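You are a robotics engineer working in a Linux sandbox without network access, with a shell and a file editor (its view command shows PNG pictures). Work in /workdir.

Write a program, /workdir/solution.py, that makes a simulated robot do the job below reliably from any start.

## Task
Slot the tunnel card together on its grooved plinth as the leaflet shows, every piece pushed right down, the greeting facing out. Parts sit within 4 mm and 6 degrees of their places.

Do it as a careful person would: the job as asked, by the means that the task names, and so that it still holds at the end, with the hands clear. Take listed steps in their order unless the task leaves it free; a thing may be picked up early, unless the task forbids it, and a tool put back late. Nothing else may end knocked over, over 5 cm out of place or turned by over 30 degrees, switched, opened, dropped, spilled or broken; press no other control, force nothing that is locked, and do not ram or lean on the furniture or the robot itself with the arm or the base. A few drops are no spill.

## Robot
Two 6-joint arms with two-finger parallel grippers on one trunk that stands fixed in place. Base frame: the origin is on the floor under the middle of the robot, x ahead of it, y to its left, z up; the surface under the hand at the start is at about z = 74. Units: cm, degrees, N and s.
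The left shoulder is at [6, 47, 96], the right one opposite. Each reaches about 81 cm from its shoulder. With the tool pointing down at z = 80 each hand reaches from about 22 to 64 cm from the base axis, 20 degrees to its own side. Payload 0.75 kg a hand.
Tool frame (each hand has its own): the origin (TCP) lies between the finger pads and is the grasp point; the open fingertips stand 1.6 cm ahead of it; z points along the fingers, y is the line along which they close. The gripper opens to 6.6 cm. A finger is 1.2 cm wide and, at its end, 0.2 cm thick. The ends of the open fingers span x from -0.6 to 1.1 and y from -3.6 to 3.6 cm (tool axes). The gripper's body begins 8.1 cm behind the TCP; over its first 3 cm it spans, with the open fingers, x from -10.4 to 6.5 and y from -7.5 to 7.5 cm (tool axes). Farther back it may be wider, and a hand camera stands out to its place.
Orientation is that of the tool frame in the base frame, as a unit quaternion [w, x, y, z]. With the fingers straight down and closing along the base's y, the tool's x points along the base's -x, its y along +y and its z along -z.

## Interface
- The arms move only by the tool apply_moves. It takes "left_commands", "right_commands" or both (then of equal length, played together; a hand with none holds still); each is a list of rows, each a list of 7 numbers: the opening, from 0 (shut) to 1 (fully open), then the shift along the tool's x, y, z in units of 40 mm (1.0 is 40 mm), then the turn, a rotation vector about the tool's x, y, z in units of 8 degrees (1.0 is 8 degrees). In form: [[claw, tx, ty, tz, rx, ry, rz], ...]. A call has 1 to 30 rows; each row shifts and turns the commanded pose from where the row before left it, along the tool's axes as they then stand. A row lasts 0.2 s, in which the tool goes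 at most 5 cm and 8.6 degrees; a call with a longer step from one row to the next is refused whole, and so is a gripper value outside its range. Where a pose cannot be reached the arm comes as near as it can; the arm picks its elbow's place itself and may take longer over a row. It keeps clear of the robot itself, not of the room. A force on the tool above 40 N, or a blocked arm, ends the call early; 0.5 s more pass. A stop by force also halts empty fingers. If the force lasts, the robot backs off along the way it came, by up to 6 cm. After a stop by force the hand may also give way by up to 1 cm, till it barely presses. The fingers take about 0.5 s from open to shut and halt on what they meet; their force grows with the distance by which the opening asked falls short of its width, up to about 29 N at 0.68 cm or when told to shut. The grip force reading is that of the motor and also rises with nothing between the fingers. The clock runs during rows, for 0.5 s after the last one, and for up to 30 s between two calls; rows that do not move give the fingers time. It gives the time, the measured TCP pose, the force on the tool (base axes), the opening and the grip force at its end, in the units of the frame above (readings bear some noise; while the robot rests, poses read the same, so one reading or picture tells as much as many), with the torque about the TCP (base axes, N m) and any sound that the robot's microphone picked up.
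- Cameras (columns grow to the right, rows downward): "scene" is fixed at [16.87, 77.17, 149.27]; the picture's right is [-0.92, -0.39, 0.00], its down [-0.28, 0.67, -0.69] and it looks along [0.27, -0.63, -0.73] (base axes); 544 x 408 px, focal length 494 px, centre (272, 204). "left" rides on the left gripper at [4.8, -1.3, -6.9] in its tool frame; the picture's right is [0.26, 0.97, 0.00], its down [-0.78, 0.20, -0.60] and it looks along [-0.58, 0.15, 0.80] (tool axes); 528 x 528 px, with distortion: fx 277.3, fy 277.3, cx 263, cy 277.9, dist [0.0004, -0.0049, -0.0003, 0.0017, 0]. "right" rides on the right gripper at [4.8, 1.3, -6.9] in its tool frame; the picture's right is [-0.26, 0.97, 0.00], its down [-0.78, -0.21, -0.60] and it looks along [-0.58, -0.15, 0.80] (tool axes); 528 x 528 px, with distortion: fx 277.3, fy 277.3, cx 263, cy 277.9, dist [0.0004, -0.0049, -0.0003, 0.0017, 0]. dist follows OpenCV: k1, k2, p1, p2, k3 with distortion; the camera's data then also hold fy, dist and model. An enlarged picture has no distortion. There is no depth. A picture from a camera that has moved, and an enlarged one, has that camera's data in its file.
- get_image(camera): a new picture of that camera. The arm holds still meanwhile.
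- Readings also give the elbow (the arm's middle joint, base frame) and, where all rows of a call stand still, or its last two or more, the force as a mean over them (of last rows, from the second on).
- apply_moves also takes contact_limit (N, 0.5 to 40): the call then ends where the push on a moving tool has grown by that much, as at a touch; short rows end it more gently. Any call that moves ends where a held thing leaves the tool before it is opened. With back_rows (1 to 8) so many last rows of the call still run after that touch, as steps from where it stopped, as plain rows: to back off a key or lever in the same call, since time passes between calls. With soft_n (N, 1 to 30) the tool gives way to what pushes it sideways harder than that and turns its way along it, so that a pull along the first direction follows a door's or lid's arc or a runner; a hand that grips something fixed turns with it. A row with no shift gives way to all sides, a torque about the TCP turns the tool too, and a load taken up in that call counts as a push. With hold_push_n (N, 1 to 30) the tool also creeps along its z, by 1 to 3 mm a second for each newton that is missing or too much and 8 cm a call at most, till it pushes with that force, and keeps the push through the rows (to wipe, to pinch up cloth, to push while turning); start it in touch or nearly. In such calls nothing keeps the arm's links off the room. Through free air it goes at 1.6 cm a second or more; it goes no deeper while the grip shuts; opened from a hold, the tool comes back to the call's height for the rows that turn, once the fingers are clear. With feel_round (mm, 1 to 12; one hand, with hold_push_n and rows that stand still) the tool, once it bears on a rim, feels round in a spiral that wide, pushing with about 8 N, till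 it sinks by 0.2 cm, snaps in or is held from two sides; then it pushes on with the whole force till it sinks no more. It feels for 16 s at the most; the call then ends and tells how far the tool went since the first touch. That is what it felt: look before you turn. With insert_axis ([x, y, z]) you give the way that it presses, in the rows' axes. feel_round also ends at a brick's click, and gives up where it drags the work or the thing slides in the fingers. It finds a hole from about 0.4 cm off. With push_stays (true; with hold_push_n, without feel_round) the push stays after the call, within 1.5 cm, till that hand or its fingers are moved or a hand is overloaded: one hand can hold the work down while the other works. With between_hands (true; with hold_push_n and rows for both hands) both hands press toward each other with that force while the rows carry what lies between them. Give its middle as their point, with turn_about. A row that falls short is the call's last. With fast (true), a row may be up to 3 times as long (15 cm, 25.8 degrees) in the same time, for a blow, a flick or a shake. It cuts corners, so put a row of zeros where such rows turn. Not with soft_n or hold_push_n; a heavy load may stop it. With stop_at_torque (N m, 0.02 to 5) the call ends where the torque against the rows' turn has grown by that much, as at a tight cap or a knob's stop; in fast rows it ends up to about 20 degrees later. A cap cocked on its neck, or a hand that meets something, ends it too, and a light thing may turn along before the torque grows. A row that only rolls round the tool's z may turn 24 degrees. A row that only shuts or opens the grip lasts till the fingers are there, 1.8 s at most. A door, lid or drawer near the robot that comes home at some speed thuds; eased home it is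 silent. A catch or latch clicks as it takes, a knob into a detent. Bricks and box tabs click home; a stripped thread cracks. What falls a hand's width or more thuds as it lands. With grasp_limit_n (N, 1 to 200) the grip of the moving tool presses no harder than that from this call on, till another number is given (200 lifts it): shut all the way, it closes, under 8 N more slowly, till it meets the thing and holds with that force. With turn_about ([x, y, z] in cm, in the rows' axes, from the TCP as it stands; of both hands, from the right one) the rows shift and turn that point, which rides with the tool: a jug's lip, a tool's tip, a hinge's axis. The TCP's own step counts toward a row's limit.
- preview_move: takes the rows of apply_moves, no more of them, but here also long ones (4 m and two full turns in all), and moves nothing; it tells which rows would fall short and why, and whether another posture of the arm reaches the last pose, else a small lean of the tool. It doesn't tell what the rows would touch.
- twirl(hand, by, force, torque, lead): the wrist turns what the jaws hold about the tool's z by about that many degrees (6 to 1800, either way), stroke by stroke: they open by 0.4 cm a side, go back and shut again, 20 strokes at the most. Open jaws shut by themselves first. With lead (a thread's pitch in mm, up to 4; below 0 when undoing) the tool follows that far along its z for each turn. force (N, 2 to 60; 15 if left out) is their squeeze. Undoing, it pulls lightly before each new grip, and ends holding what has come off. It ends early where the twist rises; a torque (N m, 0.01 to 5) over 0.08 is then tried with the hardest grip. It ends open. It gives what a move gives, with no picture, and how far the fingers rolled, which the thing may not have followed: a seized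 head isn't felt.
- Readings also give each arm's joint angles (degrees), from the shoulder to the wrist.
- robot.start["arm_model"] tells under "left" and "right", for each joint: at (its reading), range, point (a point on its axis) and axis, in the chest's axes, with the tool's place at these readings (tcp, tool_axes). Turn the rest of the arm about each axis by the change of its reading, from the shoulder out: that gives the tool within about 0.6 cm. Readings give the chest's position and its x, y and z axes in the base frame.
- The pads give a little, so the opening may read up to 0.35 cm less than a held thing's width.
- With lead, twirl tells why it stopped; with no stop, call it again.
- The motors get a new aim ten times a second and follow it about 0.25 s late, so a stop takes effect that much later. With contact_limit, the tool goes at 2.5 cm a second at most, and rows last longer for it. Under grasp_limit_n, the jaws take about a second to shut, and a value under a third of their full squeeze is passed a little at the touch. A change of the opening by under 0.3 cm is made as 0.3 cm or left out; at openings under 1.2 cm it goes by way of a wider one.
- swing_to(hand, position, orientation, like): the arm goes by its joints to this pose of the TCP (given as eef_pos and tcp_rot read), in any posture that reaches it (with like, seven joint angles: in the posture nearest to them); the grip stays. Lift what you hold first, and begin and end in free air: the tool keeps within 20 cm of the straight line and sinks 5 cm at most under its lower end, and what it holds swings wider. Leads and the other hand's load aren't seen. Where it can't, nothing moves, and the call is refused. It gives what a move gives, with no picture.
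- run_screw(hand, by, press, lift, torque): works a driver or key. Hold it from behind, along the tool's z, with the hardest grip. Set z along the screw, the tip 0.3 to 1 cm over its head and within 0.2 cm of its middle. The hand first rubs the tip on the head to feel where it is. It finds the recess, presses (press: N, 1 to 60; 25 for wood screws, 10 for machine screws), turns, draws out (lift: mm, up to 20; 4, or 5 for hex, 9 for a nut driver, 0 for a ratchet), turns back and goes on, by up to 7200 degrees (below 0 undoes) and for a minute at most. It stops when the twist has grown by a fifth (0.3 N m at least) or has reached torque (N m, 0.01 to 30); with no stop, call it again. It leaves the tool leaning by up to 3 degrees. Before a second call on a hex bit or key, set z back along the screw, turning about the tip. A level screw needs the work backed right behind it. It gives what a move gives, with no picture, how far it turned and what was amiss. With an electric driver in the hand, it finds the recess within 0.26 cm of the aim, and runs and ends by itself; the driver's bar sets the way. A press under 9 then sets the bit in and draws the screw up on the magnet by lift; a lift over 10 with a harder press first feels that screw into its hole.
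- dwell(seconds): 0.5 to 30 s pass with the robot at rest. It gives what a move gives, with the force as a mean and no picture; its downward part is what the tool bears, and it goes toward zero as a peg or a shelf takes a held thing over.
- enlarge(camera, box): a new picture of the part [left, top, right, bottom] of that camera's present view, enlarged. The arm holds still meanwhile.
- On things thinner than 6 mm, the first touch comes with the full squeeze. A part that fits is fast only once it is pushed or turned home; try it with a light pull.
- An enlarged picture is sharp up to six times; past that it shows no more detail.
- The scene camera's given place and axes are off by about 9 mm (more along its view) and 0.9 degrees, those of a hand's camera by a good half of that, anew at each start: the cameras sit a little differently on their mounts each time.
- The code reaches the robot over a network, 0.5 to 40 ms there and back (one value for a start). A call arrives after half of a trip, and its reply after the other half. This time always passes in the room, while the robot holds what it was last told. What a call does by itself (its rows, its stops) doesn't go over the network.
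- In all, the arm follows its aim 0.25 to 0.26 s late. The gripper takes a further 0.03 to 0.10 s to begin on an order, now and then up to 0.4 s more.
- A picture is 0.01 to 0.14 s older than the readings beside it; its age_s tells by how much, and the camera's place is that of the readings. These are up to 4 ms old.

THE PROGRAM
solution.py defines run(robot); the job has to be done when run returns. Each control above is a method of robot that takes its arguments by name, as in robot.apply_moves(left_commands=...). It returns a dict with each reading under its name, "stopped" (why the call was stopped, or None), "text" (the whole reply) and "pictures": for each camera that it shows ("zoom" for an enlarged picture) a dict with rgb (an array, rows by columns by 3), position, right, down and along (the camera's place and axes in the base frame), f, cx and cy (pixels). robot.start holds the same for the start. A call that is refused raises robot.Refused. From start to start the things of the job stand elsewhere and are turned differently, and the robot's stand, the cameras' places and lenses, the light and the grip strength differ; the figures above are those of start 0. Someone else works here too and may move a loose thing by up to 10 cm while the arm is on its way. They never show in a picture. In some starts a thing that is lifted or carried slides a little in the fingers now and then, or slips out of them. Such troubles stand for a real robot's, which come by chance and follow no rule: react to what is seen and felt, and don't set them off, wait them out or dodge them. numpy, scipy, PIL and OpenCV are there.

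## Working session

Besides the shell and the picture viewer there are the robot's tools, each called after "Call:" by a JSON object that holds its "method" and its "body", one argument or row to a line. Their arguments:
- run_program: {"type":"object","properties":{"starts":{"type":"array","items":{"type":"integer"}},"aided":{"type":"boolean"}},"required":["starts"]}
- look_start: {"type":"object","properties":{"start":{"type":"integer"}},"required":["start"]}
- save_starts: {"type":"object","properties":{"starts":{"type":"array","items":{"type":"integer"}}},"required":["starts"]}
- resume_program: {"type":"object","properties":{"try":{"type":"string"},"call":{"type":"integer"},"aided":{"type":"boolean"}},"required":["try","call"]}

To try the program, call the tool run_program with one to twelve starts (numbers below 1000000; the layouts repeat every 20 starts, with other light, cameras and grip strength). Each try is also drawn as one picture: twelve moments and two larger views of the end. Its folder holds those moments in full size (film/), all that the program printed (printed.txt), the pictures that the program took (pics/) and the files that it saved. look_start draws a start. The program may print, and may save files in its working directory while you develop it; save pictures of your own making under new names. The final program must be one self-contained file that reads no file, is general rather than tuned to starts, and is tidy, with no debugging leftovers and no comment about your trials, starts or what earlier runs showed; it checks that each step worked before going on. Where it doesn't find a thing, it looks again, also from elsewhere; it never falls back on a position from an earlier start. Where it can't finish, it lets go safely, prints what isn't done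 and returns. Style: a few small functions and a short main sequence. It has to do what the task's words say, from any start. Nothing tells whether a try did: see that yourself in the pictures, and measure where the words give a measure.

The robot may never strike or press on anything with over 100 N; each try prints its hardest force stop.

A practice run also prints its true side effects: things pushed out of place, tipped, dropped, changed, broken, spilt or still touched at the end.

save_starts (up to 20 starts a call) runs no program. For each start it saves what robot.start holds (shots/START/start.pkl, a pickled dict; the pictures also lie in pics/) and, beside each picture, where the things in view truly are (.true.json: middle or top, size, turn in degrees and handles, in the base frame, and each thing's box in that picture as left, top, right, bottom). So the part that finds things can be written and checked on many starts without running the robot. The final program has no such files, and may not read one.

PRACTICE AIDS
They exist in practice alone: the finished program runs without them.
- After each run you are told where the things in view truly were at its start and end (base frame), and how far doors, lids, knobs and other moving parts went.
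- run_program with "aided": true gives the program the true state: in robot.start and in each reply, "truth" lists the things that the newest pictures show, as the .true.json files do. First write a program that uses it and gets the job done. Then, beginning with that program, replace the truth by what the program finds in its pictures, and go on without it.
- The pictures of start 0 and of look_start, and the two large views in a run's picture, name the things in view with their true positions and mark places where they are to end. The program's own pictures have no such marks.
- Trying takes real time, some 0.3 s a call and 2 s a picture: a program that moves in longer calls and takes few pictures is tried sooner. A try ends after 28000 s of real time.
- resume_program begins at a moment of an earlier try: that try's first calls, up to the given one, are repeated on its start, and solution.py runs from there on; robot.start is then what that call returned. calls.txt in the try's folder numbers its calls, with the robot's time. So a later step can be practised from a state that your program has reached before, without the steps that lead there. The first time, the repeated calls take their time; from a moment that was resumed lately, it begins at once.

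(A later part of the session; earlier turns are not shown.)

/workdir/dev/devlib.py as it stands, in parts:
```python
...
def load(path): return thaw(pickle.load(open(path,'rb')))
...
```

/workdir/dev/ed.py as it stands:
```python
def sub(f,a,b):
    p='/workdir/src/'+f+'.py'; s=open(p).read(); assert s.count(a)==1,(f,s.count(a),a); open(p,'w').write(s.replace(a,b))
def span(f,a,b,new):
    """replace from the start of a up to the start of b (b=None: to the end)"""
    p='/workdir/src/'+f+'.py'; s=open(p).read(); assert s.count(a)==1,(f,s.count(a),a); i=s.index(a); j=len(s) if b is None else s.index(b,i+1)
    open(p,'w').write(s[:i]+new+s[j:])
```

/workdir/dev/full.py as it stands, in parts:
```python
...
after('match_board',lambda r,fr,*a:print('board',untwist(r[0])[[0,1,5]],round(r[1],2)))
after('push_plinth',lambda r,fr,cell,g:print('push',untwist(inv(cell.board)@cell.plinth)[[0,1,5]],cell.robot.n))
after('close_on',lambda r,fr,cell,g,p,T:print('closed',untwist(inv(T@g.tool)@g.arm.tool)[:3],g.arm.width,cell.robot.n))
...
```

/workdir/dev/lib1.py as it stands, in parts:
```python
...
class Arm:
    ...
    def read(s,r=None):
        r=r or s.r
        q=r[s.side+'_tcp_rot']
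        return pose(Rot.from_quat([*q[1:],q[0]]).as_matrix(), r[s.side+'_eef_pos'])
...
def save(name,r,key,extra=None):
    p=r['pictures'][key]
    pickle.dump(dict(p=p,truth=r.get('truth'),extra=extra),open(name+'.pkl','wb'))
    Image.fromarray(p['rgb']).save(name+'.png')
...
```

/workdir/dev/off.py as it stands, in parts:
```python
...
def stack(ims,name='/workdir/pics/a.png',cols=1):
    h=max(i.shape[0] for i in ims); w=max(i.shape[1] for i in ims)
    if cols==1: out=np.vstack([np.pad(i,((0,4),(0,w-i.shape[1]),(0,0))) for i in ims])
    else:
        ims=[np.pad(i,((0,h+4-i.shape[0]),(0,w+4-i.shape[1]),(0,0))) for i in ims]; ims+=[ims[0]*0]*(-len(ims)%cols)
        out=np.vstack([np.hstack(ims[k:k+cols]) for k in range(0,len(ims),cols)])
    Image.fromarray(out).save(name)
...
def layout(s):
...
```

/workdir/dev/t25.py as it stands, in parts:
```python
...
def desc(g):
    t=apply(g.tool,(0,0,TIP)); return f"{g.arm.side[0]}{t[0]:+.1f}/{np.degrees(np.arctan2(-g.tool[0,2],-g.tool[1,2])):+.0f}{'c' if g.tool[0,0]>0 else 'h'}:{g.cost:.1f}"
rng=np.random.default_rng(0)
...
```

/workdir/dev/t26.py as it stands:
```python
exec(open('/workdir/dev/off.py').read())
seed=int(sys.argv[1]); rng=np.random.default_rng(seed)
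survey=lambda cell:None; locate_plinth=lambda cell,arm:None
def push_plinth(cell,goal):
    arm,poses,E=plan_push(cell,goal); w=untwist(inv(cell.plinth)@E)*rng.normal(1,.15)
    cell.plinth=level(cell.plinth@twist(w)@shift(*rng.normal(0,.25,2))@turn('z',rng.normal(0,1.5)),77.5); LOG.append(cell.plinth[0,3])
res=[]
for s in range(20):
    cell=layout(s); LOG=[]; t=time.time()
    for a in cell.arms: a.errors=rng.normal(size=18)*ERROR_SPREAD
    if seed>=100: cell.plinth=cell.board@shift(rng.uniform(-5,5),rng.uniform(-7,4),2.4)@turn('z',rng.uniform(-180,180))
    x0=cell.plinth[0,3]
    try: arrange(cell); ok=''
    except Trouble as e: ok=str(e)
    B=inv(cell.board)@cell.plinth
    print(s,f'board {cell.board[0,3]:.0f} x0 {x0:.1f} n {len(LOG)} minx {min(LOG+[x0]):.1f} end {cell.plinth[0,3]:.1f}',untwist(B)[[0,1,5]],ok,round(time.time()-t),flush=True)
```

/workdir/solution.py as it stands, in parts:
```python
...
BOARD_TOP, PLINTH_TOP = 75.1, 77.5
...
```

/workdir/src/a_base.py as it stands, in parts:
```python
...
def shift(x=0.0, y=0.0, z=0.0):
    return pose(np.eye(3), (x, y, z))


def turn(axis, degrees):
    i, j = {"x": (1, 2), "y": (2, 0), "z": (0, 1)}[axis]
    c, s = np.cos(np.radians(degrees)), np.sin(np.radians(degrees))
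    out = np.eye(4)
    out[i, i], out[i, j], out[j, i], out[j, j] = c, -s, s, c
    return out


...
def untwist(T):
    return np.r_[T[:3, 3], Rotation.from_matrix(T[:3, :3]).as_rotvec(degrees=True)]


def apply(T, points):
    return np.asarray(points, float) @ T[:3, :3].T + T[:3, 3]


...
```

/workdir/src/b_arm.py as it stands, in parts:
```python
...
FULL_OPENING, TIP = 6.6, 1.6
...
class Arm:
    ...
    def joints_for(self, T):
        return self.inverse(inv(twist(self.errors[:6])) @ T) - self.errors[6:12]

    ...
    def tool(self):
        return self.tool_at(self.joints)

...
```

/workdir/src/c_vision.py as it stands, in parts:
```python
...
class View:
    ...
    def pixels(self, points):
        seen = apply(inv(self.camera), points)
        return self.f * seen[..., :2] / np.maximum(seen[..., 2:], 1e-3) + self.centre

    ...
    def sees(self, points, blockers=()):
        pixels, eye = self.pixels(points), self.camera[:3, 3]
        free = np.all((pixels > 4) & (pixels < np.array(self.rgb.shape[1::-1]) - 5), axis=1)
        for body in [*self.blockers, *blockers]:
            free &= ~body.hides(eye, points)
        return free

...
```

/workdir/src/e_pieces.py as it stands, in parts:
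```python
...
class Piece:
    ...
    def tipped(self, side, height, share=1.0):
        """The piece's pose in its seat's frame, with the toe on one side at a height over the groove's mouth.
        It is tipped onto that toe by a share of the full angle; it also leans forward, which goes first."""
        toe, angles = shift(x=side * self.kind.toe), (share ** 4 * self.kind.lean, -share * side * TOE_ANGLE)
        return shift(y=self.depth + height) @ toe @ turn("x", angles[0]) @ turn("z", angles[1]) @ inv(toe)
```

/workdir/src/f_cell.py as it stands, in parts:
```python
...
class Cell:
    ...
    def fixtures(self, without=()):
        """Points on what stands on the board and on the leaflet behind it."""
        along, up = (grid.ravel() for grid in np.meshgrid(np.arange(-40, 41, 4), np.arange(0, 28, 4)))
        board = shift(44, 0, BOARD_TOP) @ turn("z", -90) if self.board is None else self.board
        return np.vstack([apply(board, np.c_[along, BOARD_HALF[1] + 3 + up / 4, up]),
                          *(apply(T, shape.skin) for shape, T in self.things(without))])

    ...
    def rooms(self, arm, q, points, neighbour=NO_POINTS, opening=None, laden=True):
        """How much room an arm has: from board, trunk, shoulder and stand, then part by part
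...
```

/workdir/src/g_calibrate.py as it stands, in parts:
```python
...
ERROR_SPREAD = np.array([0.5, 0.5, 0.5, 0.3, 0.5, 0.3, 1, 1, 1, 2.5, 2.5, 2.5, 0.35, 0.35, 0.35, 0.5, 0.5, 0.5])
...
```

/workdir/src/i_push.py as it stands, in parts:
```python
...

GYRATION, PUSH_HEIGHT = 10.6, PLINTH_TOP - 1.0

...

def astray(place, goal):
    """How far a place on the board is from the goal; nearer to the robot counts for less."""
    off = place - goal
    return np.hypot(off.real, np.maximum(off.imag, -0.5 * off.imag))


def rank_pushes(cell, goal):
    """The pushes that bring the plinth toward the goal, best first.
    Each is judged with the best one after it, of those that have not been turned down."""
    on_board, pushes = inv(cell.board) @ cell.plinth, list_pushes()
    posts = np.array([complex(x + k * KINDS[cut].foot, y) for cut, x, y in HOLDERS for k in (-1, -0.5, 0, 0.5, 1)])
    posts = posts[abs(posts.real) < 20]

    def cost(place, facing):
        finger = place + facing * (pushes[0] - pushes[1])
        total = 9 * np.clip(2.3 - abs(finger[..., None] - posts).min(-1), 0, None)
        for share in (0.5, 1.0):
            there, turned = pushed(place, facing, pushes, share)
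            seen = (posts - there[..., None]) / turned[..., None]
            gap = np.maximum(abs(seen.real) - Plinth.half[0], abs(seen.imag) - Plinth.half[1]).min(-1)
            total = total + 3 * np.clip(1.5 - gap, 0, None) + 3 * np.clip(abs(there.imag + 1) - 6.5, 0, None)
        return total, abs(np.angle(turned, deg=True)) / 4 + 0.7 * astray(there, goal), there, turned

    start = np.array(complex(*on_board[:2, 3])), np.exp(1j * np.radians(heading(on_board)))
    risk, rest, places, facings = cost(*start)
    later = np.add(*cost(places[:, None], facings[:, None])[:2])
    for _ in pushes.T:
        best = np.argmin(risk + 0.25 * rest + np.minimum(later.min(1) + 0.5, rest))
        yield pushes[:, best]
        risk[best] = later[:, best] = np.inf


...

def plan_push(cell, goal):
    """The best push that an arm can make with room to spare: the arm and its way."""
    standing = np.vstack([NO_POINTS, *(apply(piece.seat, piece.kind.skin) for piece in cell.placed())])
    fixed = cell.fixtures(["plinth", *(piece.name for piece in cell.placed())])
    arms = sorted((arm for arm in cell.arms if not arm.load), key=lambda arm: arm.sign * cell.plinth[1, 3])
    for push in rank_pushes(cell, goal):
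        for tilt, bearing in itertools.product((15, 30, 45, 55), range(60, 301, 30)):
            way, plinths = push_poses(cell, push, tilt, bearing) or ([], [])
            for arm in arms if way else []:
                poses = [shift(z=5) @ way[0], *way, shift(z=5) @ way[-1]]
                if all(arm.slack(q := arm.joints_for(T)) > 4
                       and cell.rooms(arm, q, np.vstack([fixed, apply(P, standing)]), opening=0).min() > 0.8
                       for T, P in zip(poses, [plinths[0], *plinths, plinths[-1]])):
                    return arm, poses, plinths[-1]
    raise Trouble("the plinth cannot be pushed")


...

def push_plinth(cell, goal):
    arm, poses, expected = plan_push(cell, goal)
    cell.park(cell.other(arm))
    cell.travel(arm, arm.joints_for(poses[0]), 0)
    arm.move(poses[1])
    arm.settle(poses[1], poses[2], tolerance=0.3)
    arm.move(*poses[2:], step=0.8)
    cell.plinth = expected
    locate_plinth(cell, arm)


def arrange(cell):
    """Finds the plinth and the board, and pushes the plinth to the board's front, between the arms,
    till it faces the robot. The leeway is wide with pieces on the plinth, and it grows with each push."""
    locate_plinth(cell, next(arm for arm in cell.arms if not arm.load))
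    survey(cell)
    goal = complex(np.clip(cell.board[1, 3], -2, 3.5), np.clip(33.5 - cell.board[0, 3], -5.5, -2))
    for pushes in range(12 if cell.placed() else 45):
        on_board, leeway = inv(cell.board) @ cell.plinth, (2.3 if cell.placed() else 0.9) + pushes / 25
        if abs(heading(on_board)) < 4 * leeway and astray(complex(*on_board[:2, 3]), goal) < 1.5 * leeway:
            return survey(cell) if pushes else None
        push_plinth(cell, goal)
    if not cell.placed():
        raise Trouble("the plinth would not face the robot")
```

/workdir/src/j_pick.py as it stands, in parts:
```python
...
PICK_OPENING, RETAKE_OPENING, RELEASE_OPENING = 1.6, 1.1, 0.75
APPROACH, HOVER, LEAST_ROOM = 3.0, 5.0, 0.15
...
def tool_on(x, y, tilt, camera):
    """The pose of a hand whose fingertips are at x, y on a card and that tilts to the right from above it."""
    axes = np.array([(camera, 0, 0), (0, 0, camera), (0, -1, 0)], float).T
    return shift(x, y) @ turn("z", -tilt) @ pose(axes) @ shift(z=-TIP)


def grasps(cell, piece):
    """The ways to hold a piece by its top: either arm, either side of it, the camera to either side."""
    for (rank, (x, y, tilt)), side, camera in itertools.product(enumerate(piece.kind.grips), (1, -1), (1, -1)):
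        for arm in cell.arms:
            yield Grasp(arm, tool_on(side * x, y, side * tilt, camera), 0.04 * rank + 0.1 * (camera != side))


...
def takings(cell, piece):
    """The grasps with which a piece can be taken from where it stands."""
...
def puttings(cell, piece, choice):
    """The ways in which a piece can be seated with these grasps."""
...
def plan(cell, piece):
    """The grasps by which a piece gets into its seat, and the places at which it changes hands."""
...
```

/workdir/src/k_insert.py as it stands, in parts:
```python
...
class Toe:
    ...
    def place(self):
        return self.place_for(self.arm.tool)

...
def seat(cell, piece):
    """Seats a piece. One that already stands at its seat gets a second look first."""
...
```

```bash
cd /workdir && python3 - <<'E'
exec(open('/workdir/dev/ed.py').read())
span('i_push','def astray(','def rank_pushes(','''def astray(cell, place):
    """How far a place on the board is from the plinth's best one: at the front, between the arms.
    Nearer to the robot counts for less, as long as that leaves the hands room before its stand."""
    nearest = NEAREST_PLINTH - cell.board[0, 3]
    off = place - complex(np.clip(cell.board[1, 3], -2, 3.5), np.clip(nearest + 1.5, -5.5, -1.5))
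    return np.hypot(off.real, np.max([off.imag, -0.5 * off.imag, 2.5 * (nearest - place.imag)], axis=0))


''')
sub('i_push','GYRATION, PUSH_HEIGHT = 10.6, PLINTH_TOP - 1.0','GYRATION, PUSH_HEIGHT, NEAREST_PLINTH = 10.6, PLINTH_TOP - 1.0, 33.3')
sub('i_push','def rank_pushes(cell, goal):\n    """The pushes that bring the plinth toward the goal, best first.','def rank_pushes(cell):\n    """The pushes that bring the plinth toward its best place, best first.')
sub('i_push','astray(there, goal)','astray(cell, there)')
sub('i_push','def plan_push(cell, goal)','def plan_push(cell)')
sub('i_push','in rank_pushes(cell, goal)','in rank_pushes(cell)')
sub('i_push','(15, 30, 45, 55)','(15, 30, 45, 55, 0)')
sub('i_push','def push_plinth(cell, goal):\n    arm, poses, expected = plan_push(cell, goal)','def push_plinth(cell):\n    arm, poses, expected = plan_push(cell)')
sub('i_push','''    goal = complex(np.clip(cell.board[1, 3], -2, 3.5), np.clip(33.5 - cell.board[0, 3], -5.5, -2))
''','')
sub('i_push','astray(complex(*on_board[:2, 3]), goal)','astray(cell, complex(*on_board[:2, 3]))')
sub('i_push','        push_plinth(cell, goal)','        push_plinth(cell)')
E
sed -i 's/(cell,goal)/(cell)/g' dev/t26.py; sed -i "s/lambda r,fr,cell,g:print('push'/lambda r,fr,cell:print('push'/" dev/full.py
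(python3 dev/t26.py 0 > /tmp/a0.txt &  python3 dev/t26.py 100 > /tmp/a1.txt; wait); paste /tmp/a0.txt /tmp/a1.txt
```

```text
0 board 41 x0 43.7 n 8 minx 34.3 end 34.3 [ 4.33 -6.57  1.41]  1	0 board 41 x0 39.7 n 2 minx 32.8 end 32.8 [ 3.16 -8.07 -2.58]  0
1 board 40 x0 37.3 n 10 minx 32.0 end 34.3 [ 3.67 -5.76  4.81]  2	1 board 40 x0 35.1 n 2 minx 33.4 end 33.4 [ 4.64 -6.67 -3.18]  0
2 board 37 x0 41.8 n 3 minx 34.1 end 35.4 [ 3.04 -1.48 -2.68]  1	2 board 37 x0 32.5 n 9 minx 31.4 end 33.5 [ 2.97 -3.33  0.81]  4
3 board 38 x0 33.7 n 7 minx 30.6 end 35.3 [ 3.4  -2.67  0.99]  5	3 board 38 x0 37.1 n 7 minx 31.6 end 34.9 [ 2.81 -3.14 -1.95]  2
4 board 46 x0 46.8 n 4 minx 38.8 end 39.4 [ 3.1  -6.35  0.46]  1	4 board 46 x0 40.4 n 2 minx 39.0 end 39.8 [ 3.22 -5.92 -2.87]  0
5 board 42 x0 36.1 n 9 minx 33.8 end 34.6 [ 3.49 -7.1   2.43]  2	5 board 42 x0 43.8 n 8 minx 34.2 end 35.6 [ 2.66 -6.09 -0.45]  2
6 board 37 x0 38.4 n 2 minx 33.8 end 34.5 [ 3.4  -2.93 -0.06]  0	6 board 37 x0 32.9 n 1 minx 32.9 end 34.1 [ 3.45 -3.27 -0.54]  0
7 board 41 x0 40.5 n 5 minx 33.7 end 33.7 [ 4.4  -7.33 -4.13]  1	7 board 41 x0 42.6 n 3 minx 34.7 end 34.7 [ 4.17 -6.34 -1.6 ]  0
8 board 37 x0 40.8 n 4 minx 33.1 end 33.4 [ 3.03 -3.36  2.64]  1	8 board 37 x0 39.6 n 8 minx 33.7 end 33.7 [ 3.23 -3.12 -2.17]  1
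9 board 37 x0 38.0 n 2 minx 34.3 end 34.3 [ 3.35 -2.72  1.82]  0	9 board 37 x0 40.1 n 6 minx 30.6 end 33.0 [ 3.16 -4.03 -1.02]  1
10 board 41 x0 45.2 n 5 minx 33.7 end 33.7 [ 2.03 -6.98  3.3 ]  1	10 board 41 x0 34.0 n 7 minx 33.2 end 33.2 [ 3.49 -7.49  1.87]  1
11 board 47 x0 44.9 n 5 minx 40.3 end 41.6 [ 3.65 -5.74  0.36]  1	11 board 47 x0 51.0 n 2 minx 40.1 end 40.1 [ 3.28 -7.2   2.6 ]  0
12 board 36 x0 39.9 n 7 minx 32.3 end 33.8 [ 2.61 -2.69 -1.3 ]  2	12 board 36 x0 31.8 n 9 minx 29.6 end 35.2 [ 3.69 -1.28 -0.08]  4
13 board 48 x0 45.7 n 7 minx 41.5 end 43.8 [ 4.23 -4.22  2.95]  1	13 board 48 x0 48.9 n 5 minx 43.1 end 43.1 [ 2.82 -4.94  0.65]  2
14 board 37 x0 38.0 n 1 minx 34.8 end 34.8 [-0.95 -2.16 -0.47]  0	14 board 37 x0 39.7 n 3 minx 35.2 end 35.2 [-0.51 -1.8   2.44]  0
15 board 43 x0 38.4 n 6 minx 35.9 end 36.6 [ 3.59 -6.44 -2.58]  1	15 board 43 x0 44.8 n 2 minx 38.3 end 38.3 [ 3.3  -4.68  2.01]  0
16 board 43 x0 41.1 n 1 minx 38.5 end 38.5 [-1.25 -4.53  3.17]  0	16 board 43 x0 39.5 n 4 minx 36.1 end 38.3 [-1.67 -4.74  3.6 ]  1
17 board 41 x0 43.9 n 7 minx 33.4 end 36.3 [ 3.55 -4.9   3.85]  1	17 board 41 x0 37.0 n 4 minx 32.7 end 36.1 [ 3.85 -5.05  2.18]  1
18 board 46 x0 40.7 n 9 minx 37.8 end 42.4 [ 3.85 -3.81  2.77]  1	18 board 46 x0 50.1 n 4 minx 40.7 end 40.7 [ 2.53 -5.48  2.43]  1
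19 board 42 x0 38.7 n 6 minx 33.9 end 37.4 [ 2.89 -4.49  1.1 ]  1	19 board 42 x0 35.7 n 9 minx 33.5 end 34.8 [ 3.81 -7.06 -0.93]  2
```

```bash
cd /workdir && cat > dev/t27.py <<'E'
exec(open('/workdir/dev/t26.py').read().split('res=[]')[0])
def desc(g):
    t=apply(g.tool,(0,0,TIP)); return f"{g.arm.side[0]}{np.degrees(np.arctan2(-g.tool[0,2],-g.tool[1,2])):+.0f}{'c' if g.tool[0,0]>0 else 'h'}"
for s in range(20):
    cell=layout(s); LOG=[]; t=time.time(); row=[]
    for a in cell.arms: a.errors=rng.normal(size=18)*ERROR_SPREAD*1.2
    arrange(cell)
    for p in cell.pieces:
        try: r=plan(cell,p); b=r[0][-1]; p.seat=b.seat; n=len(list(puttings(cell,p,grasps(cell,p)))); row.append(f"{len(r[0])}{desc(b)}{'S' if b.short else ''}:{b.cost:.1f}/{n}")
        except Trouble: row.append('NONE')
        p.state='seated'
    print(s,f'{cell.plinth[0,3]:.0f},{cell.plinth[1,3]:.0f}',*row[4:],'NONE' if 'NONE' in row[:4] else '',round(time.time()-t),flush=True)
E
(python3 dev/t27.py 1 > /tmp/a0.txt &  python3 dev/t27.py 101 > /tmp/a1.txt; wait); cat /tmp/a0.txt /tmp/a1.txt
```

```text
0 35,10 1l-45h:0.5/19 1l+10c:0.5/100 1l-10h:0.5/112 2l-55c:0.2/2 1r+55c:0.1/5 1r+5h:1.2/14  15
1 35,7 1l-45h:0.5/23 1l+10c:0.5/88 1l+10c:0.5/104 1l-45h:0.5/4 1r+55h:0.3/4 1r+5h:1.0/14  14
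2 34,5 1l-45h:0.5/23 1l+10c:0.5/92 1l+10c:0.5/104 1l-45h:0.5/3 1r+55c:0.1/5 1r-5h:0.6/16  14
3 33,15 1l-45h:0.5/25 1l+10c:0.5/100 1l+10c:0.5/108 1l-45h:0.7/3 1r+55c:0.1/5 1l-0h:0.7/12  25
4 40,1 1l-45h:0.5/22 1l+10c:0.5/60 1l-40hS:0.9/68 2l-55h:0.1/5 1r+55c:0.1/5 1r-5h:0.8/14  12
5 36,2 1l-45h:0.5/23 1l+10c:0.5/80 1l+20c:0.5/96 2l-55h:0.2/5 1r+55h:0.2/4 1r-5h:0.6/16  15
6 34,6 1l-45h:0.5/23 1l+10c:0.5/92 1l+10c:0.5/112 1l-45h:0.2/4 1r+45c:0.3/4 1r-5h:0.9/16  13
7 35,16 1l-45h:0.5/24 1l-10h:0.5/100 1l+10c:0.5/92 1l-45h:0.4/3 1r+55c:0.3/4 1l-5h:0.6/12  14
8 35,10 1l-45h:0.5/20 1l+10c:0.5/100 1l+10c:0.5/108 1l-45c:0.5/2 1r+55c:0.1/5 1l-5h:1.2/12  15
9 35,-0 1l-45h:0.5/23 1l+10c:0.5/104 1l+30cS:0.8/96 2l-45h:0.2/4 1r+45c:0.3/5 1r-5h:0.9/20  13
10 36,16 1l-45h:0.5/22 1l+10c:0.5/92 1l-10h:0.5/76 1l-45h:0.2/4 1r+55c:0.1/5 2l+5c:0.7/12  16
11 43,11 1l-45h:0.5/24 1l-10h:0.5/76 1l-10h:0.5/60 1l-45h:0.6/5 1r+55c:0.1/5 2l+5c:0.7/12  12
12 34,6 1l-45h:0.5/23 1l-10h:0.5/92 1l-10h:0.5/104 1l-45h:0.2/3 1r+55c:0.1/5 1r-5h:0.6/16  28
13 43,1 1l-45h:0.5/24 1l-10h:0.5/56 1l-40hS:1.0/56 2l-55h:0.1/5 1r+55c:0.1/5 1r+5h:0.9/12  13
14 35,-1 1l-45h:0.5/21 1l+10c:0.5/88 1l-40hS:0.9/100 2l-45h:0.2/4 1r+45c:0.3/3 1r-5h:0.7/24  13
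15 39,10 1l-45h:0.5/22 1l+10c:0.5/92 1l+10c:0.5/96 1l-45h:0.9/3 1r+55c:0.1/5 2l+5c:0.7/12  15
16 38,-1 1l-45h:0.5/23 1l+10c:0.5/88 1l-40hS:0.9/88 2l-55h:0.2/5 1r+55c:0.1/5 1r-5h:0.6/24  13
17 36,0 1l-45h:0.5/24 1l+10c:0.5/84 1l+30cS:0.8/72 2l-55h:0.1/5 1r+55c:0.1/4 1r-5h:0.6/24  13
18 39,6 1l-45h:0.5/24 1l-10h:0.5/68 1l-20h:0.5/96 2l-55c:0.2/5 1r+55c:0.1/5 1r+5c:0.8/14  12
19 35,10 1l-45h:0.5/23 1l+10c:0.5/96 1l-10h:0.5/112 1l-45h:0.4/3 1r+55c:0.1/5 2l+5c:0.7/12  15
0 34,11 1l-45h:0.5/21 1l+10c:0.5/100 1l+10c:0.5/108 2l-55c:0.2/2 1r+55c:0.1/5 2l+5c:0.7/12  15
1 35,6 1l-45h:0.5/22 1l-10h:0.5/88 1l+20c:0.5/104 2l-55c:0.2/3 1r+55c:0.1/5 1r+5h:0.8/16  15
2 33,5 1l-45h:0.5/23 1l+10c:0.5/104 1l+10c:0.5/104 1l-45h:0.5/3 1r+55c:0.1/5 1r-5h:0.6/14  14
3 35,15 1l-45h:0.5/23 1l+10c:0.5/96 1l+10c:0.5/100 1l-45c:0.4/3 1r+55c:0.5/5 1l-5h:0.8/12  15
4 38,1 1l-45h:0.5/23 1l+10c:0.5/64 1l-30hS:0.8/80 2l-55h:0.1/5 1r+45c:0.3/4 1r-5h:0.7/22  13
5 36,1 1l-45h:0.5/22 1l+10c:0.5/96 1l-40hS:0.9/72 2l-55c:0.2/4 1r+55c:0.2/5 1r-5h:0.6/24  13
6 34,6 1l-45h:0.5/22 1l+10c:0.5/96 1l-10h:0.5/112 1l-45h:0.2/4 1r+45c:0.3/3 1r-5h:0.6/22  13
7 36,16 1l-45h:0.5/23 1l+10c:0.5/100 1l+10c:0.5/96 1l-45h:0.4/3 1r+55c:0.2/5 1l-5h:0.7/12  15
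8 33,10 1l-35h:0.6/21 1l+10c:0.5/100 1l-10h:0.5/104 1l-45c:0.5/2 1r+55c:0.2/5 2l+5c:0.7/12  24
9 35,-0 1l-45h:0.5/22 1l+10c:0.5/84 1l+30cS:0.8/88 2l-55h:0.1/5 1r+55h:0.3/4 1r-5h:0.6/24  13
10 35,15 1l-45h:0.5/22 1l+10c:0.5/100 1l-10h:0.5/96 1l-45h:0.3/3 1r+55c:0.1/5 1l-5h:0.9/12  13
11 42,9 1l-45h:0.5/23 1l+10c:0.5/76 1l+20c:0.5/56 1l-45h:0.6/5 1r+55c:0.1/5 2l+5c:0.7/12  13
12 33,7 1l-45h:0.5/21 1l-10h:0.5/100 1l+10c:0.5/128 NONE 1r+55c:0.2/5 1r-5h:0.8/16  38
13 41,1 1l-45h:0.5/24 1l+10c:0.5/60 2r+10h:0.6/56 2l-55h:0.1/5 1r+55c:0.1/5 1r-5h:0.7/12  13
14 34,0 1l-45h:0.5/22 1l+10c:0.5/104 1l-20h:0.5/120 2l-45h:0.2/2 1r+55h:0.2/3 1r-5h:0.6/24  14
15 37,10 1l-45h:0.5/23 1l+10c:0.5/88 1l+10c:0.5/88 1l-45h:0.4/3 1r+55c:0.1/5 2l+5c:0.7/12  14
16 38,0 1l-45h:0.5/23 1l+10c:0.5/68 1l-40hS:0.9/64 2l-55h:0.1/5 1r+55c:0.1/5 1r-5h:0.6/20  12
17 34,1 1l-45h:0.5/21 1l+10c:0.5/112 1l+20c:0.7/112 2l-55c:0.2/4 1r+45c:0.3/4 1r-5h:0.6/24  14
18 39,7 1l-45h:0.5/24 1l+10c:0.5/76 1l+20c:0.5/96 2l-55h:0.1/5 1r+55c:0.1/5 1r+5c:0.8/14  13
19 37,11 1l-45h:0.5/23 1l-10h:0.5/92 1l+10c:0.5/84 1l-45h:0.3/3 1r+55c:0.1/5 2l+5c:0.7/12  13
```

```bash
cd /workdir && cat > dev/t28.py <<'E'
exec(open('/workdir/dev/off.py').read())
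def desc(g):
    t=apply(g.tool,(0,0,TIP)); return f"{g.arm.side[0]}{t[0]:+.1f}/{np.degrees(np.arctan2(-g.tool[0,2],-g.tool[1,2])):+.0f}{'c' if g.tool[0,0]>0 else 'h'}:{g.cost:.1f}"
rng=np.random.default_rng(int(sys.argv[1])); bad=0
for k in range(60):
    s=(12,8,2,3,9,14)[k%6]; cell=layout(s)
    for a in cell.arms: a.errors=rng.normal(size=18)*ERROR_SPREAD*1.2
    cell.plinth=cell.board@shift(np.clip(cell.board[1,3],-2,3.5)+rng.uniform(-1.5,1.5),0,2.4); cell.plinth[0,3]=rng.uniform(30.5,36); cell.plinth=cell.plinth@turn('z',rng.uniform(-6,6))
    for p in cell.pieces[:7]: p.state='seated'
    for p in cell.pieces[7:]:
        try: r=plan(cell,p)
        except Trouble:
            bad+=1; print(s,p.name[:4],untwist(cell.plinth)[[0,1,5]],'T',*map(desc,takings(cell,p)),'\n    P',*map(desc,puttings(cell,p,grasps(cell,p))),flush=True)
        p.state='seated'
print('bad',bad)
E
(python3 dev/t28.py 1 > /tmp/a0.txt &  python3 dev/t28.py 2 > /tmp/a1.txt; wait); cat /tmp/a0.txt /tmp/a1.txt | cut -c1-260
```

```text
12 blue [ 33.03   5.91 -96.25] T r+0.9/+35c:0.3 r+0.9/+35h:0.3 
    P
12 oran [ 30.98   6.42 -92.55] T r+0.9/+45c:0.3 r+0.9/+45h:0.4 l-0.9/-45h:0.5 r-0.9/-45h:0.7 r+0.9/+35c:0.1 r+0.9/+35h:0.2 l-0.9/-35h:0.1 r-0.9/-35h:0.2 
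    P
12 blue [ 30.98   6.42 -92.55] T r+0.9/+35c:0.2 r+0.9/+35h:0.3 
    P
8 blue [ 31.74   9.79 -94.87] T r+0.9/+45c:0.0 r+0.9/+45h:0.1 r+0.9/+55c:0.0 r+0.9/+55h:0.1 r+0.9/+35c:0.2 r+0.9/+35h:0.3 r+0.9/+62c:0.5 r+0.9/+62h:0.2 
    P
9 blue [ 35.76   0.62 -91.66] T 
    P r+0.9/+45c:0.3 r+0.9/+45h:0.4 r+0.9/+55h:0.2
2 blue [ 30.53   4.24 -88.86] T r+0.9/+45c:0.0 r+0.9/+45h:0.1 r+0.9/+55c:0.0 r+0.9/+55h:0.1 r+0.9/+35c:0.1 r+0.9/+35h:0.2 r+0.9/+62c:0.2 r+0.9/+62h:0.2 
    P
8 oran [ 30.93   8.63 -85.72] T r+0.9/+45c:0.1 r+0.9/+45h:0.2 l-0.9/-45h:0.2 r-0.9/-45h:0.0 r+0.9/+55c:0.6 r+0.9/+55h:0.4 r+0.9/+35c:0.1 r+0.9/+35h:0.2 l-0.9/-35h:0.1 r-0.9/-35h:0.1 r+0.9/+62h:0.6 
    P
8 blue [ 30.93   8.63 -85.72] T r+0.9/+45c:0.5 r+0.9/+45h:0.6 r+0.9/+35c:0.1 r+0.9/+35h:0.2 
    P
3 blue [ 33.36  14.52 -94.05] T r+0.9/+45c:0.2 r+0.9/+45h:0.3 r+0.9/+55c:0.0 r+0.9/+55h:0.1 r+0.9/+35c:0.3 r+0.9/+35h:0.4 r+0.9/+62c:0.2 r+0.9/+62h:0.2 
    P
8 blue [ 31.91  10.98 -95.42] T r+0.9/+45c:0.0 r+0.9/+45h:0.1 r+0.9/+55c:0.0 r+0.9/+55h:0.1 r+0.9/+35c:0.2 r+0.9/+35h:0.3 r+0.9/+62c:0.3 r+0.9/+62h:0.2 
    P
3 oran [ 30.65  15.97 -89.35] T r+0.9/+45c:0.0 r+0.9/+45h:0.1 l-0.9/-45h:0.0 r-0.9/-45h:0.2 r+0.9/+55c:0.4 r+0.9/+55h:0.1 r+0.9/+35c:0.2 r+0.9/+35h:0.3 l-0.9/-35c:0.5 r-0.9/-35c:0.5 l-0.9/-35h:0.1 r-0.9/-35h:0.1 r+0.9/+62h:0.2 
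    P
3 oran [ 31.74  14.31 -85.95] T r+0.9/+45c:0.0 r+0.9/+45h:0.1 l-0.9/-45h:0.1 r-0.9/-45h:0.3 r+0.9/+55c:0.0 r+0.9/+55h:0.1 r+0.9/+35c:0.1 r+0.9/+35h:0.2 l-0.9/-35h:0.1 r-0.9/-35h:0.1 r+0.9/+62c:0.3 r+0.9/+62h:0.2 
    P
8 blue [ 32.02  10.95 -95.8 ] T r+0.9/+45c:0.0 r+0.9/+45h:0.1 r+0.9/+55c:0.0 r+0.9/+55h:0.1 r+0.9/+35c:0.1 r+0.9/+35h:0.2 r+0.9/+62c:0.1 r+0.9/+62h:0.2 
    P
bad 13
2 oran [ 30.79   3.82 -83.28] T r+0.9/+45c:0.0 r+0.9/+45h:0.1 l-0.9/-45h:0.1 r-0.9/-45h:0.0 r+0.9/+55c:0.1 r+0.9/+55h:0.1 r+0.9/+35c:0.1 r+0.9/+35h:0.2 l-0.9/-35h:0.5 r-0.9/-35h:0.1 r+0.9/+62h:0.2 
    P
9 oran [ 31.43  -1.02 -86.97] T r+0.9/+45c:0.0 r+0.9/+45h:0.1 r-0.9/-45h:0.0 r+0.9/+55c:0.2 r+0.9/+55h:0.1 r-0.9/-55h:0.4 r+0.9/+35c:0.1 r+0.9/+35h:0.2 r-0.9/-35h:0.1 r+0.9/+62h:0.2 
    P
8 blue [ 31.71  10.86 -95.97] T r+0.9/+45c:0.0 r+0.9/+45h:0.1 r+0.9/+55c:0.0 r+0.9/+55h:0.1 r+0.9/+35c:0.3 r+0.9/+35h:0.4 r+0.9/+62c:0.2 r+0.9/+62h:0.2 
    P
14 oran [ 32.02   0.17 -89.19] T r+0.9/+45c:0.0 r+0.9/+45h:0.1 r-0.9/-45c:0.1 r-0.9/-45h:0.1 r+0.9/+55h:0.1 r-0.9/-55h:0.7 r+0.9/+35c:0.1 r+0.9/+35h:0.2 r-0.9/-35c:0.2 r-0.9/-35h:0.1 r+0.9/+62h:0.2 r-0.9/-62h:0.9 
    P
12 blue [ 32.92   7.39 -96.63] T r+0.9/+45c:0.0 r+0.9/+45h:0.1 r+0.9/+55c:0.2 r+0.9/+55h:0.4 r+0.9/+35c:0.3 r+0.9/+35h:0.4 r+0.9/+62c:0.5 r+0.9/+62h:0.6 
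    P
3 oran [ 31.05  13.68 -94.08] T r+0.9/+45c:0.0 r+0.9/+45h:0.1 l-0.9/-45h:0.3 r+0.9/+55c:0.0 r+0.9/+55h:0.1 r+0.9/+35c:0.1 r+0.9/+35h:0.2 l-0.9/-35h:0.1 r-0.9/-35h:0.2 r+0.9/+62c:0.1 r+0.9/+62h:0.2 
    P
8 gree [ 30.85  10.04 -86.08] T l-1.0/-0h:0.8 r-1.0/-0h:0.1 r+1.0/-0h:0.0 r+1.0/-0h:0.1 l-1.0/-0h:0.8 r-1.0/-0h:0.0 r-1.0/+5c:0.4 r-1.0/+5h:0.2 l+1.0/-5h:0.3 r+1.0/-5h:0.1 r+1.0/+5c:0.1 r+1.0/+5h:0.2 l-1.0/-5h:0.6 r-1.0/-5h:0.3 r-1.0/+15c:0.2 r-1.0/+15h:0.3 r+
    P
9 oran [ 31.75  -1.38 -87.76] T r+0.9/+45c:0.0 r+0.9/+45h:0.1 r-0.9/-45h:0.1 r+0.9/+55h:0.1 r+0.9/+35c:0.1 r+0.9/+35h:0.2 r-0.9/-35h:0.1 r+0.9/+62h:0.2 
    P
3 oran [ 32.66  13.93 -85.93] T r+0.9/+45c:0.0 r+0.9/+45h:0.1 l-0.9/-45h:0.3 r+0.9/+55c:0.0 r+0.9/+55h:0.1 r+0.9/+35c:0.1 r+0.9/+35h:0.2 l-0.9/-35h:0.1 r-0.9/-35h:0.1 r+0.9/+62c:0.5 r+0.9/+62h:0.2 
    P
14 blue [ 32.41  -0.12 -95.08] T r+0.9/+45c:0.0 r+0.9/+45h:0.1 r+0.9/+55c:0.3 r+0.9/+55h:0.1 r+0.9/+35c:0.1 r+0.9/+35h:0.2 l-0.9/-35h:0.1 r+0.9/+62h:0.2 
    P
bad 10
```

```bash
cd /workdir && cat > dev/errs.py <<'E'
exec(open('/workdir/dev/off.py').read())
E=[]; seen=set()
for f in sorted(glob.glob('/workdir/runs/0[5-7]*/ck_yello.pkl')):
    s=f.split('/')[3].split('start')[1]
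    if s in seen: continue
    seen.add(s); d=pickle.load(open(f,'rb')); E.append([a['errors'] for a in d['arms']])
E=np.array(E); print(E.shape); print(E.reshape(-1,18).std(0)); print(E.mean(0)); print(ERROR_SPREAD); np.save('/workdir/dev/errors.npy',E)
E
python3 dev/errs.py; cat > dev/t29.py <<'E'
exec(open('/workdir/dev/off.py').read())
ims=[]
for f in sorted(glob.glob('/workdir/runs/075_start88/v*.pkl'),key=lambda f:int(f.split('/v')[1][:-4])):
    v=load(f); P=np.linspace((16.5,-40,83.2),(16.5,40,83.2),80)
    n=v.sees(P,[]) if 0 else np.all((v.pixels(P)>0)&(v.pixels(P)<v.rgb.shape[0]),axis=1)
    if n.sum()>14: ims.append((f,v))
print(len(ims),[(f[-8:],v.camera[:3,3].round()) for f,v in ims][:30])
E
python3 dev/t29.py
```

```text
(20, 2, 18)
[0.17 0.15 0.12 0.14 0.29 0.03 0.65 0.29 0.27 2.09 1.35 1.78 0.26 0.37 0.51 0.3  0.21 0.17]
[[ 0.01  0.11  0.03  0.04 -0.01 -0.    0.02  0.05 -0.09 -0.02 -0.03 -0.09  0.09 -0.01  0.11 -0.01 -0.   -0.02]
 [-0.01 -0.11  0.03 -0.05  0.05  0.    0.09 -0.07 -0.02 -0.16 -0.03 -0.49  0.05  0.09  0.02 -0.07  0.14  0.07]]
[0.5  0.5  0.5  0.3  0.5  0.3  1.   1.   1.   2.5  2.5  2.5  0.35 0.35 0.35 0.5  0.5  0.5 ]
36 [('/v67.pkl', array([ 19.,  37., 109.])), ('v114.pkl', array([ 15.,  38., 109.])), ('v136.pkl', array([38., 25., 93.])), ('v140.pkl', array([38., 25., 89.])), ('v158.pkl', array([39., 23., 88.])), ('v184.pkl', array([36., 26., 93.])), ('v188.pkl', array([36., 26., 89.])), ('v219.pkl', array([35., 26., 90.])), ('v237.pkl', array([36., 24., 89.])), ('v262.pkl', array([32., 26., 93.])), ('v266.pkl', array([32., 27., 89.])), ('v288.pkl', array([34., 24., 89.])), ('v311.pkl', array([29., -6., 93.])), ('v315.pkl', array([29., -6., 89.])), ('v348.pkl', array([30., -4., 88.])), ('v370.pkl', array([28., 27., 93.])), ('v374.pkl', array([28.,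 27., 89.])), ('v399.pkl', array([30., 25., 89.])), ('v423.pkl', array([ 39.,  17., 102.])), ('v427.pkl', array([39., 17., 99.])), ('v438.pkl', array([39., 17., 96.])), ('v463.pkl', array([ 38.,   6., 101.])), ('v467.pkl', array([38.,  6., 98.])), ('v478.pkl', array([38.,  6., 95.])), ('v504.pkl', array([27., 27., 89.])), ('v508.pkl', array([27., 27., 84.])), ('v529.pkl', array([27., 27., 85.])), ('v554.pkl', array([27., 26., 85.])), ('v558.pkl', array([27., 26., 86.])), ('v573.pkl', array([27., 24., 86.]))]
```

```bash
cd /workdir && cat > dev/t29.py <<'E'
exec(open('/workdir/dev/off.py').read())
ims=[]
for n in (67,508,423,311):
    v=load(f'/workdir/runs/075_start88/v{n}.pkl'); im=(255*(v.rgb/255.)**.55).astype('uint8').copy()
    for (x,z),c in zip(((16,83),(17,83),(16,84),(17,84)),((255,0,0),(0,255,0),(0,0,255),(255,255,0))):
        P=np.linspace((x,-45,z),(x,45,z),60)
        for p in v.pixels(P): cv2.circle(im,tuple(int(round(np.clip(k,-99,9999))) for k in p),1,c,-1)
    ims.append(im); print(v.camera[:3,3])
stack(ims,cols=2)
E
python3 dev/t29.py
```

```text
[ 18.64  36.54 109.21]
[27.42 27.5  84.45]
[ 38.95  16.53 102.  ]
[28.96 -5.65 93.29]
```

View /workdir/pics/a.png

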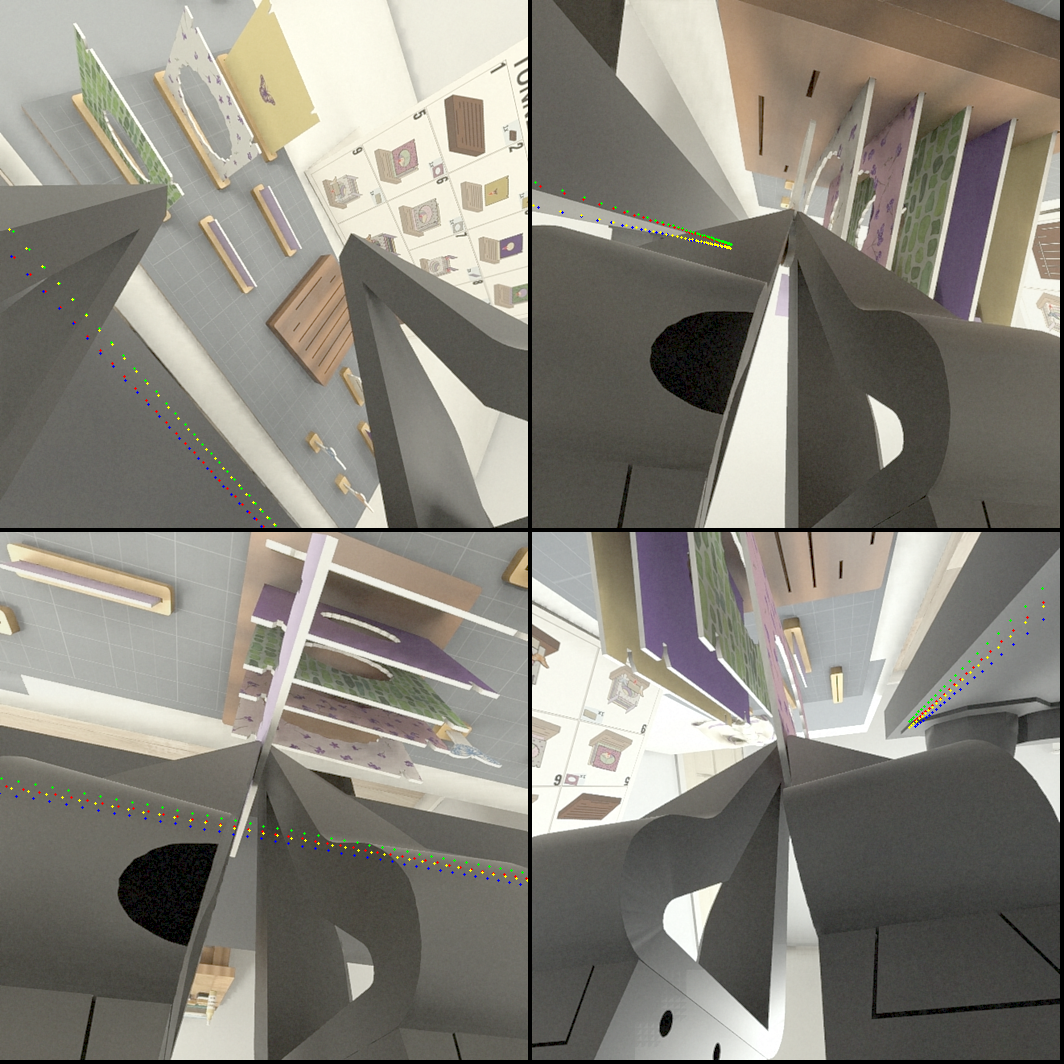

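```bash
cd /workdir && cat > dev/t30.py <<'E'
exec(open('/workdir/dev/off.py').read())
names='floor trunk shoulder stand f1 f2 rail housing wrist cam link'.split()
cell=layout(12); cell.plinth=shift(float(sys.argv[1]),6,77.5)@turn('z',-90)
for p in cell.pieces[:7]: p.state='seated'
piece=cell.pieces[7]; arm=cell.arms[0]; points=cell.fixtures([piece.name])
for (x,y) in ((.9,4.8),(1.3,5.2),(1.7,5.4)):
  for tilt in (25,30,35,40,45,50,55,62):
    row=[]
    for cam in (1,-1):
        tool=tool_on(-x,y,-tilt,cam); side=-1
        poses=[tool,tool@shift(z=-APPROACH),*(piece.tipped(side,h)@tool for h in (-.5,1.5,HOVER))]
        Q=[arm.joints_for(cell.plinth@piece.seat@T) for T in poses]; R=np.array([cell.rooms(arm,q,points,opening=RELEASE_OPENING,laden=False)[:11] for q in Q])
        r=R.copy(); r[:,3]=9
        k=np.unravel_index(r.argmin(),r.shape); row.append(f"slack {min(map(arm.slack,Q)):5.1f} stand {R[:,3].min():5.2f} room {r.min():5.2f} {names[k[1]]:>7}@{k[0]}")
    print(x,tilt,' | '.join(row))
E
python3 dev/t30.py 32
```

```text
0.9 25 slack  11.5 stand  2.59 room -0.36      f2@0 | slack  11.5 stand  2.59 room -0.36      f1@0
0.9 30 slack  12.7 stand  2.32 room -0.11      f2@0 | slack  12.7 stand  2.03 room -0.11      f1@0
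0.9 35 slack  13.0 stand  1.71 room  0.15      f2@0 | slack  13.0 stand  1.71 room  0.15      f1@0
0.9 40 slack  15.7 stand  1.66 room  0.31      f2@0 | slack  11.2 stand  1.66 room  0.31      f1@0
0.9 45 slack  20.1 stand  1.67 room  0.47      f2@0 | slack   4.6 stand  1.63 room  0.47      f1@0
0.9 50 slack  25.8 stand  1.71 room  0.52      f2@0 | slack  -0.6 stand  1.68 room  0.52      f1@0
0.9 55 slack  29.8 stand  1.71 room  0.66      f2@0 | slack  -4.9 stand  1.71 room  0.66      f1@0
0.9 62 slack  29.1 stand  1.65 room -0.75   floor@2 | slack  -9.8 stand  1.65 room  0.74      f1@0
1.3 25 slack  11.9 stand  3.09 room -0.01      f2@0 | slack  11.9 stand  2.57 room -0.01      f1@0
1.3 30 slack  13.2 stand  2.41 room  0.22      f2@0 | slack  13.2 stand  2.02 room  0.22      f1@0
1.3 35 slack  13.5 stand  1.74 room  0.37      f2@0 | slack  13.5 stand  1.74 room  0.37      f1@0
1.3 40 slack  16.0 stand  1.64 room  0.55      f2@0 | slack  11.8 stand  1.64 room  0.55      f1@0
1.3 45 slack  20.4 stand  1.66 room  0.69      f2@0 | slack   5.1 stand  1.68 room  0.69      f1@0
1.3 50 slack  25.9 stand  1.71 room  0.75      f2@0 | slack  -0.3 stand  1.67 room  0.75      f1@0
1.3 55 slack  29.6 stand  1.71 room  0.80      f2@0 | slack  -4.7 stand  1.71 room  0.80      f1@0
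1.3 62 slack  29.1 stand  1.63 room -0.45   floor@2 | slack  -9.7 stand  1.63 room  0.94      f1@0
1.7 25 slack  12.2 stand  2.98 room  0.32      f2@0 | slack  12.2 stand  2.71 room  0.32      f1@0
1.7 30 slack  13.5 stand  2.40 room  0.47      f2@0 | slack  13.5 stand  2.40 room  0.47      f1@0
1.7 35 slack  13.8 stand  2.11 room  0.67      f2@0 | slack  13.8 stand  1.89 room  0.67      f1@0
1.7 40 slack  16.3 stand  1.63 room  0.81      f2@0 | slack  11.9 stand  1.63 room  0.81      f1@0
1.7 45 slack  20.6 stand  1.65 room  0.86      f2@0 | slack   5.1 stand  1.67 room  0.86      f1@0
1.7 50 slack  26.1 stand  1.70 room  0.92      f2@0 | slack  -0.3 stand  1.66 room  0.92      f1@0
1.7 55 slack  29.1 stand  1.71 room  0.98      f2@0 | slack  -4.7 stand  1.71 room  0.98      f1@0
1.7 62 slack  28.7 stand  1.63 room -0.33   floor@2 | slack  -9.8 stand  1.63 room  1.11      f1@0
```

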